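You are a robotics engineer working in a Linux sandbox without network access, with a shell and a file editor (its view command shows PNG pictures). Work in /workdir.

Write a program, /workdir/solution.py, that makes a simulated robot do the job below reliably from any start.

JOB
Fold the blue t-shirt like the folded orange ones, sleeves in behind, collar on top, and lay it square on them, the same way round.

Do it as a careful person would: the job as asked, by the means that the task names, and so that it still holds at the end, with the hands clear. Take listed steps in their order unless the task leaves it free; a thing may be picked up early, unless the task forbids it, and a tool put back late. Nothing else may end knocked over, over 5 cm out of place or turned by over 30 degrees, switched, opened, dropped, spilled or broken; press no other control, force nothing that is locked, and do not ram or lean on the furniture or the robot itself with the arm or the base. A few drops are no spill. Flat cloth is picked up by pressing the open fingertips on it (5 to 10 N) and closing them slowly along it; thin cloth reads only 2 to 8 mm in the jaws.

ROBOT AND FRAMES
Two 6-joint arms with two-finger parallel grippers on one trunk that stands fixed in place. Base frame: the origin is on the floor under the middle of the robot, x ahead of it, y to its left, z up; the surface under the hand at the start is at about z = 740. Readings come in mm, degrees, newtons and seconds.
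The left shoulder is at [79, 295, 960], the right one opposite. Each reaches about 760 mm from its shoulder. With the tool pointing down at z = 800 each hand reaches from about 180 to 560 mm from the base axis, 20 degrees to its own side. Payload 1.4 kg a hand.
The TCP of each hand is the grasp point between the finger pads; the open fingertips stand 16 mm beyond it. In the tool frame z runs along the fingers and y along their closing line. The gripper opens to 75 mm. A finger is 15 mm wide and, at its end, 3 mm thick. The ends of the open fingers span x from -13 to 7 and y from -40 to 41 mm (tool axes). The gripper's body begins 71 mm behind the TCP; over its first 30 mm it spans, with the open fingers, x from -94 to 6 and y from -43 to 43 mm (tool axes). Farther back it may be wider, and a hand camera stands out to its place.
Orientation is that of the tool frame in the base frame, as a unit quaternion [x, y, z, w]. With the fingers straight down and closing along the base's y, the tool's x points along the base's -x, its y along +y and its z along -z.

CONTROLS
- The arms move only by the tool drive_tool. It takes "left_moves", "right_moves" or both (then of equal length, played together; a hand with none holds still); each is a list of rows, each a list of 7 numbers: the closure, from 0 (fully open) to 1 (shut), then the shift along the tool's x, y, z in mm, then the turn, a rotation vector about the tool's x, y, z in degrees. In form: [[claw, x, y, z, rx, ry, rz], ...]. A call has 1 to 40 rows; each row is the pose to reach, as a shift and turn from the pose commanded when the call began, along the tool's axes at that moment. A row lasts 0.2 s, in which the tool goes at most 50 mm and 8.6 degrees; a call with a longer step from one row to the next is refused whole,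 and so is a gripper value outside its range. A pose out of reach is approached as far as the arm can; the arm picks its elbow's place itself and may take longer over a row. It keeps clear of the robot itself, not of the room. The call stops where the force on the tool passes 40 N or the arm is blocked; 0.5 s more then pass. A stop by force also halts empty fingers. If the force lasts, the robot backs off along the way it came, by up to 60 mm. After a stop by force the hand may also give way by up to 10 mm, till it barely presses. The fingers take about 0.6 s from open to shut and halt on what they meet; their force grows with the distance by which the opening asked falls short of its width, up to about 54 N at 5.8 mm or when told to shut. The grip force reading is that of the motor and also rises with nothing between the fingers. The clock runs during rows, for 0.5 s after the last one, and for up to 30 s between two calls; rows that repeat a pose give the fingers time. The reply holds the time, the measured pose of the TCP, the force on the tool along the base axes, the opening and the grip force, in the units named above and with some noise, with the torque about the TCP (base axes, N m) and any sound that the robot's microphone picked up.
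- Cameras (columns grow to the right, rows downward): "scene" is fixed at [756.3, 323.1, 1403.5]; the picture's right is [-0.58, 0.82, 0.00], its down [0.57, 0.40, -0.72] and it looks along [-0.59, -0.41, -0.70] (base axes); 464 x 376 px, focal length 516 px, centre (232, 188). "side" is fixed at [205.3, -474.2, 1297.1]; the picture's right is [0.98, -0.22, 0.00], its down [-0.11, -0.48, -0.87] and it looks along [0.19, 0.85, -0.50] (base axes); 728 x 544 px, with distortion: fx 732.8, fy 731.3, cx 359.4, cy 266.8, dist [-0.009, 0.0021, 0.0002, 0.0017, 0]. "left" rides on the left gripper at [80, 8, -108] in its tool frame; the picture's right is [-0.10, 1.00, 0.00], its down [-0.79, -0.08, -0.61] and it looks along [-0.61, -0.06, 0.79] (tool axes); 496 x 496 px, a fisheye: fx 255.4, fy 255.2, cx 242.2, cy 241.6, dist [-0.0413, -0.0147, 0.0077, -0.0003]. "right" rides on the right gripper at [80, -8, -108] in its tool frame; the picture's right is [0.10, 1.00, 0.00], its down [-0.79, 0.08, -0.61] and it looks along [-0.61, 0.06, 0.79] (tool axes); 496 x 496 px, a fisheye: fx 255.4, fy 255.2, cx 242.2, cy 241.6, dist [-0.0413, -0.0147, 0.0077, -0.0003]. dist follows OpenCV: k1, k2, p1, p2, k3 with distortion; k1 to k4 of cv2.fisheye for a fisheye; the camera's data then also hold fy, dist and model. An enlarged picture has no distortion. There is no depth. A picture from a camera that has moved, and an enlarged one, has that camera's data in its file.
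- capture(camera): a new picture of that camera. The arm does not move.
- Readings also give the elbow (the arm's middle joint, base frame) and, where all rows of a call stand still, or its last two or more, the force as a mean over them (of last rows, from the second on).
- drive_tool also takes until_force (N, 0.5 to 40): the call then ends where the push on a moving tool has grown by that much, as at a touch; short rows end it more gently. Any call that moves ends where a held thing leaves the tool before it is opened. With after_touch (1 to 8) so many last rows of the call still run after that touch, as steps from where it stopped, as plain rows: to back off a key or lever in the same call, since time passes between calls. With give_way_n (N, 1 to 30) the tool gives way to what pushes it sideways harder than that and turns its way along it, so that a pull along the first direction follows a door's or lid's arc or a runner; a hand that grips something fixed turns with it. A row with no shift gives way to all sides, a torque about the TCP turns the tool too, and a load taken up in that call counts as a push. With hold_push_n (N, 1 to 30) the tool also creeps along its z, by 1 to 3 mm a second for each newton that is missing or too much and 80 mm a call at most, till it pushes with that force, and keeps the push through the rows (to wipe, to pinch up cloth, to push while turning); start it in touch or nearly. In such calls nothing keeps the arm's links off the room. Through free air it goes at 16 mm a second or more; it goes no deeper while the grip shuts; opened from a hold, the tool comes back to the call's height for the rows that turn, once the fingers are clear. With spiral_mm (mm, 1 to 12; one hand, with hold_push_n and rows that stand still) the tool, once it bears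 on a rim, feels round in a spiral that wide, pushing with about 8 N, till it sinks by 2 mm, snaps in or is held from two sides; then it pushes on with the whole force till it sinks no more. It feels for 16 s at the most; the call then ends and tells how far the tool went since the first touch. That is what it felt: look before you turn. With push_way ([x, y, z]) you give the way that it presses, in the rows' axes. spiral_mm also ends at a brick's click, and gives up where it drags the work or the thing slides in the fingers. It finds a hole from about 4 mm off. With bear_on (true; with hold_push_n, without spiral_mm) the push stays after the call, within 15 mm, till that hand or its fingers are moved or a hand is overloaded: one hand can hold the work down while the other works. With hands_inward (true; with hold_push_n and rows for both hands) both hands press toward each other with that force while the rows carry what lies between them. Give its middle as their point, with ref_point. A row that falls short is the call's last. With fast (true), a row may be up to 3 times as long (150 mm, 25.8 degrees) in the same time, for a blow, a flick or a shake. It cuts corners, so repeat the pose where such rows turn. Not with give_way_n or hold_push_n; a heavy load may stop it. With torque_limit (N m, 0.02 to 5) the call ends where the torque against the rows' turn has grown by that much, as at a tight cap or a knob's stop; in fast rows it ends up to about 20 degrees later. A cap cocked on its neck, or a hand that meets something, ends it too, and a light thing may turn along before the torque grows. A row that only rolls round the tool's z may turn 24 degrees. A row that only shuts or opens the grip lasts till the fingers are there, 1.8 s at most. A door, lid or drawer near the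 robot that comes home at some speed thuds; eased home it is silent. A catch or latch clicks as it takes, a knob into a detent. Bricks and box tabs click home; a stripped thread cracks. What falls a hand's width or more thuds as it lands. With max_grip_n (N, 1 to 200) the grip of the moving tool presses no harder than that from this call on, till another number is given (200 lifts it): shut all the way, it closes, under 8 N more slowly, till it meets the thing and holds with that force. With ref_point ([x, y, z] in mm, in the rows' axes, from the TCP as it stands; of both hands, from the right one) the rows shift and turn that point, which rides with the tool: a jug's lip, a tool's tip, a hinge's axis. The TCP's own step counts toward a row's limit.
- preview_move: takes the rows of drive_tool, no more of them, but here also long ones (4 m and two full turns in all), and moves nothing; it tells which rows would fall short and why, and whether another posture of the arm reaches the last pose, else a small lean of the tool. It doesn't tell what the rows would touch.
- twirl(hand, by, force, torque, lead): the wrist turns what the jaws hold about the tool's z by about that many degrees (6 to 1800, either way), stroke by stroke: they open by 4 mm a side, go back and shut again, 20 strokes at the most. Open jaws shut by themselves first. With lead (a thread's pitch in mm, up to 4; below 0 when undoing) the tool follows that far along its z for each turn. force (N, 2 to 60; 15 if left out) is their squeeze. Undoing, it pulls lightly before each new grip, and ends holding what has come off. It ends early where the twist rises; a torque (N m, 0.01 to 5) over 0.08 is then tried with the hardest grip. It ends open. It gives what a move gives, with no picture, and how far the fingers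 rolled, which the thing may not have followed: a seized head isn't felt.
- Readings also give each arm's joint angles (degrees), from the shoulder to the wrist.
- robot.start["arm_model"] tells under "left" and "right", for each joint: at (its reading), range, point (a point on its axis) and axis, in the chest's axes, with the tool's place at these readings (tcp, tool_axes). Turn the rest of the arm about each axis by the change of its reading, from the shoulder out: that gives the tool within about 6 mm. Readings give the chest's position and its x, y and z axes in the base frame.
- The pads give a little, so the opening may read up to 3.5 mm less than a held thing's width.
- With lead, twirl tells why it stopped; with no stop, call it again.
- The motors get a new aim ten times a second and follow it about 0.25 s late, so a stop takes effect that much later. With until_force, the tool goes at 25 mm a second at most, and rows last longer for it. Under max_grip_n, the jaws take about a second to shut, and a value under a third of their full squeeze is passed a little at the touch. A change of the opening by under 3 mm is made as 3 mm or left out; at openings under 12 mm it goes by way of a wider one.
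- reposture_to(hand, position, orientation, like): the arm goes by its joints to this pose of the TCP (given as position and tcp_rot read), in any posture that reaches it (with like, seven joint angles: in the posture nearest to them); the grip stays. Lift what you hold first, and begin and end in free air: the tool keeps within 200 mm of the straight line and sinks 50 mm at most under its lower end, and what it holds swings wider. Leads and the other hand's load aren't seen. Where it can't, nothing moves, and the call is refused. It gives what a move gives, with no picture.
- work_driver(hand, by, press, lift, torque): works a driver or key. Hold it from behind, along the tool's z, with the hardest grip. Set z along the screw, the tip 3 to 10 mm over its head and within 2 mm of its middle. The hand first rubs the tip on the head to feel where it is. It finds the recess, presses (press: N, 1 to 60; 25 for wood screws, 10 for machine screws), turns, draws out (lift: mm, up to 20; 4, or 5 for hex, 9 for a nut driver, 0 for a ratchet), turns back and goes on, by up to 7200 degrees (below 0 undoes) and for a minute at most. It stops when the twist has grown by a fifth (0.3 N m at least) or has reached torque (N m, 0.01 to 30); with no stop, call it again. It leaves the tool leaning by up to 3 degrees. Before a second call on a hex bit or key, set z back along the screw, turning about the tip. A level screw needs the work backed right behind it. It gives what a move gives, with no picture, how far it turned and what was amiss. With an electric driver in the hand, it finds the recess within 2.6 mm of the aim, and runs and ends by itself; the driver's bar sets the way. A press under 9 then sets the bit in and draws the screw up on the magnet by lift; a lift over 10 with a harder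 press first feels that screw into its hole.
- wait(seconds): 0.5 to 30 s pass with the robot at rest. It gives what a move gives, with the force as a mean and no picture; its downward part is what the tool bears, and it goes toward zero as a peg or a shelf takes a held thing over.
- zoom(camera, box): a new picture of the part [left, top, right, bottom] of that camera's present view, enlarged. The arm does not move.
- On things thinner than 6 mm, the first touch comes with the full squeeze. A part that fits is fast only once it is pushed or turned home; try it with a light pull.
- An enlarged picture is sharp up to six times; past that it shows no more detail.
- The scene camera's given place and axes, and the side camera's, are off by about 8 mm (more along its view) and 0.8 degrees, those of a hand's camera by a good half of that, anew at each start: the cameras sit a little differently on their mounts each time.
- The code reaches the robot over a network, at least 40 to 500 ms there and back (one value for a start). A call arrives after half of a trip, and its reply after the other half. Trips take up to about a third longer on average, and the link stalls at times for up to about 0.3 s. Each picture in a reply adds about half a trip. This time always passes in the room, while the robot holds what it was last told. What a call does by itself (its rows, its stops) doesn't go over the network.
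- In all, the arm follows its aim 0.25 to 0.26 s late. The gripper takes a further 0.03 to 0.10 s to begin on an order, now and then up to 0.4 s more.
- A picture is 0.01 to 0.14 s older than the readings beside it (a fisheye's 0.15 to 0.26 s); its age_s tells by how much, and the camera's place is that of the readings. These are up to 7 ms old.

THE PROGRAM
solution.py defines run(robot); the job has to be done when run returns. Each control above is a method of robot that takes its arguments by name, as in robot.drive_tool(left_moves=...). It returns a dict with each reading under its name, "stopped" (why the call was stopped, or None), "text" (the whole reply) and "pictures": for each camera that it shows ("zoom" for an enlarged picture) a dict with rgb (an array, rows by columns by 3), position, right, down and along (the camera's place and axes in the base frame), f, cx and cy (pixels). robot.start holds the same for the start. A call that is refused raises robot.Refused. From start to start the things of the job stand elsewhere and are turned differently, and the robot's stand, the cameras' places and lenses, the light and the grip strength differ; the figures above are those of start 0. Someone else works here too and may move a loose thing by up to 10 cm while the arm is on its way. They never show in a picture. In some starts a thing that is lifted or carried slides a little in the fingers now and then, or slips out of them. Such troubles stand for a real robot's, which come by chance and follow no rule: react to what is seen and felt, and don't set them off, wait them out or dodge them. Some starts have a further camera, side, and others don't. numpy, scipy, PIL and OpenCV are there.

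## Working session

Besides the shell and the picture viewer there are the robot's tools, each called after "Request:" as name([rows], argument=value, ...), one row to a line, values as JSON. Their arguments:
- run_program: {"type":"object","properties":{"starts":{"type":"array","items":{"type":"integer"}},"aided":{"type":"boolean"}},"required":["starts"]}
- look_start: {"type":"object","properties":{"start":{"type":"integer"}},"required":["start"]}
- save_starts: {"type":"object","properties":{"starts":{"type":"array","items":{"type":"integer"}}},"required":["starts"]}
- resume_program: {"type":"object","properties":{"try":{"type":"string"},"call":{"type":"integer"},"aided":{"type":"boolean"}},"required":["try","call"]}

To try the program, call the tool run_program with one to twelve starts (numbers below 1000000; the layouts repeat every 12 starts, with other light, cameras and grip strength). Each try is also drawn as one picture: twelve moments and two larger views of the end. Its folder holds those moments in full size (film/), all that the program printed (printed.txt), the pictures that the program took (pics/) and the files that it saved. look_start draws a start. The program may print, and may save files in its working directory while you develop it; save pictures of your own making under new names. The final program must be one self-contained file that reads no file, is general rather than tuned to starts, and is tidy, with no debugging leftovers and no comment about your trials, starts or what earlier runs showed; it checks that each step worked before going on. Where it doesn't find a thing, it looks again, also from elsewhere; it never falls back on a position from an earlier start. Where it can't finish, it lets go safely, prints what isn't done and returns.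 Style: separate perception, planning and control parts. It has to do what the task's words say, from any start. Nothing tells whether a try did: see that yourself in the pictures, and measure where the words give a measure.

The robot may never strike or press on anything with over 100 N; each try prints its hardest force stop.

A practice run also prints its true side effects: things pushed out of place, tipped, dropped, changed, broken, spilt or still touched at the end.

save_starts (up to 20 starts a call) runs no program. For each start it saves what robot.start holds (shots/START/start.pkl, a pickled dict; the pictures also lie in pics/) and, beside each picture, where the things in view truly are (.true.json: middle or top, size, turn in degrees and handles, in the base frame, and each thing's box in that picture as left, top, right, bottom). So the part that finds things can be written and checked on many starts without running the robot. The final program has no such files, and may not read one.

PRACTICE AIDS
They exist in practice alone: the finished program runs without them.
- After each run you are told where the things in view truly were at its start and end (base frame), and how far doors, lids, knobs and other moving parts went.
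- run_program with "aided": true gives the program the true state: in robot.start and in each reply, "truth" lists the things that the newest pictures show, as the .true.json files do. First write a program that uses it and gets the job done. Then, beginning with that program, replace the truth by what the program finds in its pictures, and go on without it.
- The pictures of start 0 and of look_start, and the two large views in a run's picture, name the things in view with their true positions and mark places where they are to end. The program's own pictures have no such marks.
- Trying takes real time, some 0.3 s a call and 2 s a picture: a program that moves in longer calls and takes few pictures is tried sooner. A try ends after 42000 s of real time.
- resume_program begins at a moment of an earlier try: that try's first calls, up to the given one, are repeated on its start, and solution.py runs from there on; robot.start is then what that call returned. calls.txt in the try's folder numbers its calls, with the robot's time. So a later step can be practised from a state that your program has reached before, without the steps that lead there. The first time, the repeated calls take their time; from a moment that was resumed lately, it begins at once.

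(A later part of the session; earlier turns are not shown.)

```bash
cd /workdir; wc -l src/*.py; ls dev; cat solution.py
```

```text
   181 src/a_base.py
   307 src/b_vision.py
   142 src/c_survey.py
   185 src/c_tshirt.py
   299 src/d_plan.py
   308 src/e_legs.py
   213 src/f_pile.py
   604 src/f_steps.py
    98 src/g_control.py
   380 src/h_job.py
  2717 total
__pycache__
bear.py
brief.sh
build.py
cal_0.pkl
cal_1.pkl
cal_2.pkl
cal_3.pkl
cal_4.pkl
cal_5.pkl
cal_6.pkl
cal_7.pkl
cal_edges.pkl
chain.py
clr.py
dbg.py
dry.py
dry2.py
dry3.py
dry8.py
dry9.py
ed.py
endg.py
exp8.py
exp9.py
exp_d.py
exp_drag.py
exp_m1.py
exp_m3.py
exp_push.py
exp_pv.py
exp_r.py
exp_t.py
fake.py
ff.py
fit2.py
folds.py
fuzz.py
gal.py
gal2.py
gaps.py
geo.py
hemf.py
hh.py
holds.py
keep.pkl
keepfit.pkl
kit.py
known.py
lib0.py
log.txt
looks.py
masks.pkl
masks.py
masks2.pkl
mk32.py
mkstates.py
mont.py
old
pile1.py
pk.py
pl.py
pleat.py
rot.py
rows.py
rp.py
seq.py
seqs.py
seqs.sh
sheet.py
sheet_left.png
sheet_right.png
sheet_scene.png
sheet_side.png
short.py
shoves.py
shv.py
snaps.py
sol.py
sol040.py
sol042.py
sol043.py
states.py
strp.py
syn.py
syn2.py
syn3.py
t_b.py
trial.py
twist.py
why.py
import sys; sys.path.insert(0,'/workdir/dev')
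def run(robot):
    import exp_d; exp_d.run(robot)
```

```bash
cd /workdir; cat src/h_job.py
```

```text
# ======================================================================================
# The job. Each step looks whether the one before it worked, acts, and names the step that follows.
# ======================================================================================

MAX_STEPS = 66  # after so many the shirt is not spread again
LAST_STEPS = 14  # so many more may finish what is begun
STEPS_TO_REFOLD = 12
FLARE = 8.0  # by so much the folded shirt can be made narrower as it is carried to the pile
LIGHT_PULL = 30.0  # by so much the hands aim beyond the length of the cloth that they lay out
FOUR_LAYERS = 4.9  # the least that they read in the jaws
SKIM = 2.5  # how much higher than where it has pressed on the table a hand pushes the pile
MOST_SLIP = 12.0  # of the upper orange shirt on the lower
PILE_RIM = np.array([6.0, 8.0])  # by so much the rounded pile is longer and wider than it looks


class Job:
    def __init__(self, robot):
        self.calibration = Calibration(robot.start)
        self.arms = Arms(robot, self.calibration)
        self.space = self.arms.space
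        self.planner = self.laid = self.stacked = self.shoved = None
        self.pile_home = self.print_home = self.slip = None
        self.whereabouts = np.array([450.0, 0.0])
        self.random = np.random.default_rng(0)
        self.creep = FOLD_CREEP
        self.steps = self.lays = self.squarings = 0
        self.tried, self.balked, self.pushed, self.pile_seen = [], [], False, False
        self.undone = "the blue shirt is not folded"

    def do(self):
        self.get_bearings()
        self.go_on(self.spread)
        if self.pile_astray:
            self.steps = MAX_STEPS
            self.go_on(self.restore)

    def go_on(self, step):
        """Take step after step. One that fails is tried again with more care, and at last given up for another."""
        resorts = {self.spread: (3, self.fetch), self.stack: (6, self.spread), self.inspect: (3, self.restore),
                   self.restore: (6, self.begin_again)}
        failures = 0
        while step and self.steps < MAX_STEPS + LAST_STEPS * (step not in (self.fetch, self.spread)):
            self.steps += 0.4 if step in (self.stack, self.restore) else 1
            self.space.caution = 7.0 * (failures % 3)
            try:
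                step, failures = step(), 0
            except (Failure, ValueError, self.arms.robot.Refused) as trouble:
                print(f"{step.__name__}: {trouble}")
                self.set_down()
                patience, resort = resorts.get(step, (3, self.spread))
                step, failures = (step, failures + 1) if failures + 1 < patience else (resort, 0)

    @property
    def tolerance(self):
        """How large a flaw is let pass on the way: more as the chances to do better run out."""
        return np.interp(self.steps, [MAX_STEPS / 3, MAX_STEPS], [1.0, 1.3])

    @property
    def pattern(self):
        """The size of a folded shirt. The pile looks larger than that if it is seen aslant or has been sheared."""
        return min(self.pile_home, self.space.pile, key=lambda pile: pile.length * pile.width)

    def varied(self, hold):
        """The hold at a cost that keeps the job from going round in circles."""
        if hold.kind == "outline":
            return replace(hold, cost=hold.cost + np.clip(0.1 * (len(self.tried) - 5), 0, 0.5) * self.random.uniform(-1, 1))
        return replace(hold, cost=hold.cost + 0.6 * max(self.tried[-5:].count(hold.kind) - 1, 0))

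    # ---- Looking ----

    def take_pictures(self, poses):
        with self.arms.route() as route:
            route.swing({hand: poses.get(hand, survey_pose(hand, self.whereabouts)) for hand in HANDS}, QUICK)
            route.pause(2)
        return [self.arms.picture(hand) for hand in poses]

    def sweep(self):
        return [picture for joints in SWEEP
                for picture in self.take_pictures({hand: pose_at(hand, np.array(joints, float)) for hand in HANDS})]

    def search(self, colour, heights, pictures=None):
        """Roughly where the garment of this colour is, from the picture of a sweep that shows it best."""
        surveys = [Survey([picture], self.calibration.table, colour, heights) for picture in pictures or self.sweep()]
        found = [survey for survey in surveys if survey.found]
        if not found:
            raise Failure(f"nothing {colour.__name__} is on the table")
        return max(found, key=lambda survey: survey.plumpness + 0.3 * survey.face_up).centre

    def get_bearings(self):
        pictures = self.sweep()
        if self.calibration.fit(pictures) < 0.6 and self.calibration.fit(self.sweep()) < 0.4:
            raise Failure("the table's edges are not clear")
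        self.arms.take_bearings()
        pictures = [self.calibration.locate(picture) for picture in pictures]
        self.whereabouts = self.search(Picture.blue, FLAT, pictures)
        self.look_at_pile(self.search(Picture.orange, PILED, pictures))

    def survey(self, poses, colour, heights):
        pictures = self.take_pictures(poses)
        survey = Survey(pictures, self.calibration.table, colour, heights)
        if survey.found:
            outline = at_height(survey.outline, heights[-1])
            pictures = [self.arms.picture(picture.hand, picture.box_around(outline)) for picture in pictures]
            survey = Survey(pictures, self.calibration.table, colour, heights)
        return survey

    def overlook(self, place):
        near = min(HANDS, key=lambda hand: norm(place - shoulder(hand)[:2]))
        return {near: overlook_pose(self.space, near, place)}

    def note_pile(self, pile):
        """The pile is seen to stand here. A way of shoving that has hardly moved it is remembered."""
        if self.shoved and norm(pile.centre - self.shoved.pile.centre) < self.shoved.stroke / 2 - 15:
            self.balked.append(self.shoved.pusher)
        self.space.pile, self.shoved, self.pile_seen = pile, None, True
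        self.pile_home = self.pile_home if self.pushed else pile
        self.planner = Planner(self.space, self.pile_home, self.balked)

    def look_at_pile(self, place):
        for _ in range(3):
            survey = self.survey(self.overlook(place), Picture.orange, PILED)
            if survey.found and survey.face_up and (not survey.cut_off or norm(survey.centre - place) < 25):
                seen = Rectangle.around(survey.outline).facing(survey.centre - survey.print_centre)
                self.print_home = self.print_home if self.pushed else seen.local(survey.print_centre)
                self.slip = 2 * (seen.local(survey.print_centre) - self.print_home)
                return self.note_pile(Rectangle(seen.centre, seen.angle, *PILE_RIM + [seen.length, seen.width]))
            place = survey.centre if survey.found else self.search(Picture.orange, PILED)
        raise Failure("the pile of orange shirts was not found")

    def look_at_shirt(self, heights=FLAT):
        for attempt in range(3):
            poses = {} if heights == STACKED else {hand: survey_pose(hand, self.whereabouts) for hand in HANDS}
            if attempt == 1 or not poses:
                poses.update(self.overlook(self.whereabouts))
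            survey = self.survey(poses, Picture.blue, heights)
            self.whereabouts = survey.centre if survey.found else self.search(Picture.blue, FLAT)
            if survey.found and (attempt == 2 or not survey.cut_off):
                return survey
        raise Failure("the blue shirt was not found")

    # ---- Handling ----

    def pinch(self, poses, width, slide=(0.0, 0.0)):
        with self.arms.route() as route:
            add_pinch(route, poses, width, slide)
        if not all(self.arms.holds_cloth(hand) for hand in poses):
            raise Failure("a pinch came up empty")

    def pinch_through(self, poses):
        """Pinch the strip, and once more where the jaws have missed the side that is folded in."""
        self.pinch(poses, WIDE)
        thin = [hand for hand in HANDS if self.arms.opening(hand) < FOUR_LAYERS]
        if thin:
            with contextlib.suppress(Unreachable), self.arms.route() as route:
                add_second_bite(route, thin)

    def pull_taut(self, span, height):
        """Spread the hands till they lag behind their aim; returns the gap to aim at for a light pull. The cloth
        stretches by about as much as the arms lag."""
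        lag = 0.0
        with contextlib.suppress(Unreachable):
            while lag < 20 and span.gap < 600:
                with self.arms.route() as route:
                    route.move(span.moved(wider=55).poses(self.space, height), BRISK)
                    route.pause(1)
                span = span.moved(wider=55)
                lag = span.gap - norm(self.arms.pose("left")[:3] - self.arms.pose("right")[:3])
        return span.gap - max(2 * lag - LIGHT_PULL, 0)

    def tow(self, tow):
        self.pinch({tow.hand: tow.pose}, NARROW, -(GRIP - 3) * heading(tow.stops[0][2]))
        with self.arms.route() as route:
            add_tow(route, tow.hand, tow.stops)
        self.whereabouts = tow.stops[-1][0] - 100 * heading(tow.stops[-1][2])

    def shove(self, shove):
        """Feel for the table beside the pile and push along it, or drag the pile by its top."""
        hand, add_legs, rise, self.shoved = shove.pusher.hand, add_drag, 0.0, shove
        if isinstance(shove.pusher, Pusher):
            with self.arms.route() as route:
                add_probe(route, hand, backed(shove.poses[0]), shove.pusher.width)
            add_legs, rise = add_shove, np.clip(self.arms.pose(hand)[2] - TABLE_Z, -14, 12) + SKIM
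        self.space.pile, self.pushed, self.pile_seen = None, True, False
        try:
            with self.arms.route(rise) as route:
                add_legs(route, hand, shove.poses)
        finally:
            self.space.pile = shove.end

    def set_down(self):
        """After a mishap: lay on the table whatever still hangs from the hands, open the jaws and lift them."""
        for attempt in range(4):
            self.arms.take_bearings()
            holding = [hand for hand in HANDS if self.arms.holds_cloth(hand) and self.arms.pose(hand)[2] > TABLE_Z + 100]
            try:
                with self.arms.route() as route:
                    route.jaws([hand for hand in HANDS if hand not in holding], OPENING)
                    route.pause(2)
                    if len(holding) == 2 and attempt == 0:
                        add_plain_lay(route, self.planner.home)
                    elif holding:
                        add_lowering(route, holding[-1], self.planner.home.span)
                    add_retreat(route, 30.0 * attempt)
                if holding:
                    self.laid, self.whereabouts = None, self.planner.home.span.moved(150).middle
                return
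            except Failure as trouble:
                print(f"letting go: {trouble}")
        self.arms.open_jaws()

    @property
    def pile_astray(self):
        return self.pushed and misplacement(self.space.pile, self.pile_home) > 1.5

    # ---- Steps ----

    def fetch(self, survey=None):
        """One hand takes the shirt by a corner and lays it where both hands reach it."""
        hand, pose = self.planner.fetching(survey or self.look_at_shirt(STACKED if self.stacked else FLAT))
        self.laid, self.stacked, self.pile_seen = None, None, self.pile_seen and not self.stacked
        self.undone, self.whereabouts = "the blue shirt is not folded", self.planner.home.span.moved(70).middle
        with self.arms.route() as route:
            route.move({OTHER[hand]: parked(OTHER[hand])}, QUICK)
        self.pinch({hand: pose}, WIDE)
        with self.arms.route() as route:
            route.shift([hand], [0, 0, 60], BRISK)
            add_lowering(route, hand, self.planner.home.span)
        return self.spread

    def spread(self, survey=None):
        """Hang the shirt from both hands, shake it and lay it out; from a fold line, this makes the first long fold."""
        if not self.pile_seen:
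            self.look_at_pile(self.space.pile.centre)
        survey = survey or self.look_at_shirt()
        if self.space.pile.outside(survey.outline).min() < -25:
            return self.fetch(survey)
        shoves = self.planner.clearing(Rectangle.around(survey.outline))
        if shoves:
            self.shove(shoves[0])
            return self.spread
        lie = Lie(survey, self.laid)
        plan = self.planner.spreading(lie, [self.varied(hold) for hold in possible_holds(lie, self.laid, self.creep)], self.arms.row)
        if not plan:
            return self.fetch(survey)
        hold, poses, lay = plan
        self.tried.append(hold.kind)
        self.pinch(poses, hold.width)
        counts = 1 + self.laid.times_held(hold.spots) if self.laid else (1, 1)
        thicknesses, height = [self.arms.opening(hand) for hand in HANDS], hold.hang + 70
        with self.arms.route() as route:
            hanging = add_hanging(route, lay, height)
        self.laid, gap = None, self.pull_taut(hanging, height)
        hanging, lay = replace(hanging, gap=gap - 10), self.planner.widened(lay, hold, gap, self.arms.row)
        with contextlib.suppress(Unreachable), self.arms.route() as route:
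            route.move(hanging.poses(self.space, height), BRISK)
            add_shakes(route, hanging, height)
        with self.arms.route() as route:
            add_spreading(route, lay, hold)
        self.laid = Laid(hold.kind, [lay.span.place(hand) for hand in HANDS], thicknesses,
                         np.sign(lay.travel) * heading(lay.span.angle), counts)
        self.whereabouts = lay.span.moved(0.45 * lay.travel).middle
        return self.tuck if hold.collar else self.spread

    def tuck(self):
        """Fold the second side in behind, which leaves a strip."""
        survey = self.look_at_shirt()
        off, fold = second_fold(Lie(survey, self.laid), self.tolerance)
        self.creep = np.clip(self.creep - 0.5 * off, FOLD_CREEP - 20, FOLD_CREEP + 20)
        if fold is None:
            return self.spread(survey)
        poses, way = self.planner.tucking(*fold)
        self.pinch(poses, NARROW, GRIP * fold[1])
        with self.arms.route() as route:
            add_tuck(route, Span.held_by(poses), way)
        self.laid, self.tried = None, []
        return self.halve

    def halve(self):
        """Lift the strip by its middle and lay it with the lower half underneath."""
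        survey = self.look_at_shirt(FOLDED)
        strip = survey.face_up and survey.frame(survey.print_centre - survey.centre)
        if not strip or strip_flaw(survey, strip) > self.tolerance:
            return self.spread(survey)
        waist = cross_section(survey, strip, strip.length / 2 - FOLDED_LENGTH * min(strip.length / 462, 1))
        plan = self.planner.halving(waist.moved(wider=-2 * SIDE_INSET), strip.width + 15, self.arms.row)
        if not plan:
            self.tow(self.planner.haul(strip, (0, 180), lambda moved: self.planner.halving_cost(moved.centre, moved.angle)))
            return self.halve
        poses, lay = plan
        self.pinch_through(poses)
        with self.arms.route() as route:
            add_halving(route, lay)
        self.whereabouts, self.lays = lay.span.moved(HALF_HANG / 2).middle, 0
        return self.stack

    def stack(self):
        """Push the pile to where both hands reach over it, square it up and lay the folded shirt on it."""
        survey = self.look_at_shirt(FOLDED)
        packet = survey.face_up and survey.frame(survey.centre - survey.print_centre)
        if not packet or not self.worth_laying(survey, packet):
            return self.spread(survey)
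        self.undone = "the folded blue shirt is not on the pile"
        self.look_at_pile(self.space.pile.centre)
        shoves = self.planner.berthing(packet)
        if norm(self.slip) > (3 if shoves else 1) * MOST_SLIP + 3 * self.squarings:
            self.squarings += 1
            shoves = self.planner.squaring(self.slip, packet) or shoves
        if not shoves:
            return self.lay_on_pile(survey, packet)
        self.shove(shoves[0])
        return self.stack

    def worth_laying(self, survey, packet):
        return packet_flaw(survey, packet, replace(self.pattern, width=self.pattern.width + FLARE)) < 1.3 * self.tolerance

    def lay_on_pile(self, survey, packet):
        fold, chest = (cross_section(survey, packet, along - packet.length / 2) for along in (GRIP + 8, 175))
        poses = self.planner.stacking(fold.moved(wider=-2 * SIDE_INSET))
        self.pinch(poses, NARROW, (GRIP - 3) * packet.along)
        held = Span.held_by({hand: self.arms.pose(hand) for hand in HANDS})
        held = replace(held, floor=self.space.ground(packet.centre), toes=stacking_toes(held, chest.gap))
        self.stacked = None
        with self.arms.route() as route:
            add_stacking(route, held, *self.planner.pile_lay(packet, held))
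        self.lays += 1
        return self.inspect

    def look_at_stack(self):
        """See the shirt on the pile; the pile under it has moved as the shirt has."""
        self.whereabouts = self.space.pile.centre
        survey = self.look_at_shirt(STACKED)
        packet = survey.frame(self.space.pile.along)
        self.stacked = self.stacked or (self.space.pile, packet)
        self.note_pile(self.stacked[0].carried(self.stacked[1], packet))
        return survey, packet

    def inspect(self):
        """See whether the shirt is neat and lies square on the pile; if it is only askew or flared, lay it again."""
        survey, packet = self.look_at_stack()
        if not survey.face_up or packet_flaw(survey, packet, self.pattern) > 1:
            self.undone = "the blue shirt is not neatly folded"
        elif stack_flaw(survey, self.space.pile) > 1:
            self.undone = "the blue shirt does not lie square on the pile"
        else:
            self.undone = None
        if self.undone and self.lays < 3 and survey.face_up and self.worth_laying(survey, packet):
            return self.lay_on_pile(survey, packet)
        return self.restore

    def restore(self):
        """Push the pile back to where it stood."""
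        if self.stacked:
            garment = None
            self.look_at_stack()
        else:
            garment = Rectangle.around(self.look_at_shirt().outline)
            self.look_at_pile(self.space.pile.centre)
        shoves = self.pushed and self.planner.homing(garment)
        if shoves:
            self.shove(shoves[0])
            return self.restore
        return self.begin_again()

    def begin_again(self):
        """If the shirt on the pile will not do, take it off and fold it anew."""
        return self.fetch if self.undone and self.steps < MAX_STEPS - STEPS_TO_REFOLD else None


def run(robot):
    job = Job(robot)
    try:
        job.do()
    except (Failure, robot.Refused) as trouble:
        print(f"Gave up: {trouble}")
    job.set_down()
    print(f"Not done: {job.undone}." if job.undone else "The blue shirt lies folded on the pile.")
    if job.pile_astray:
        print("Not done: the pile is not back where it stood.")
```

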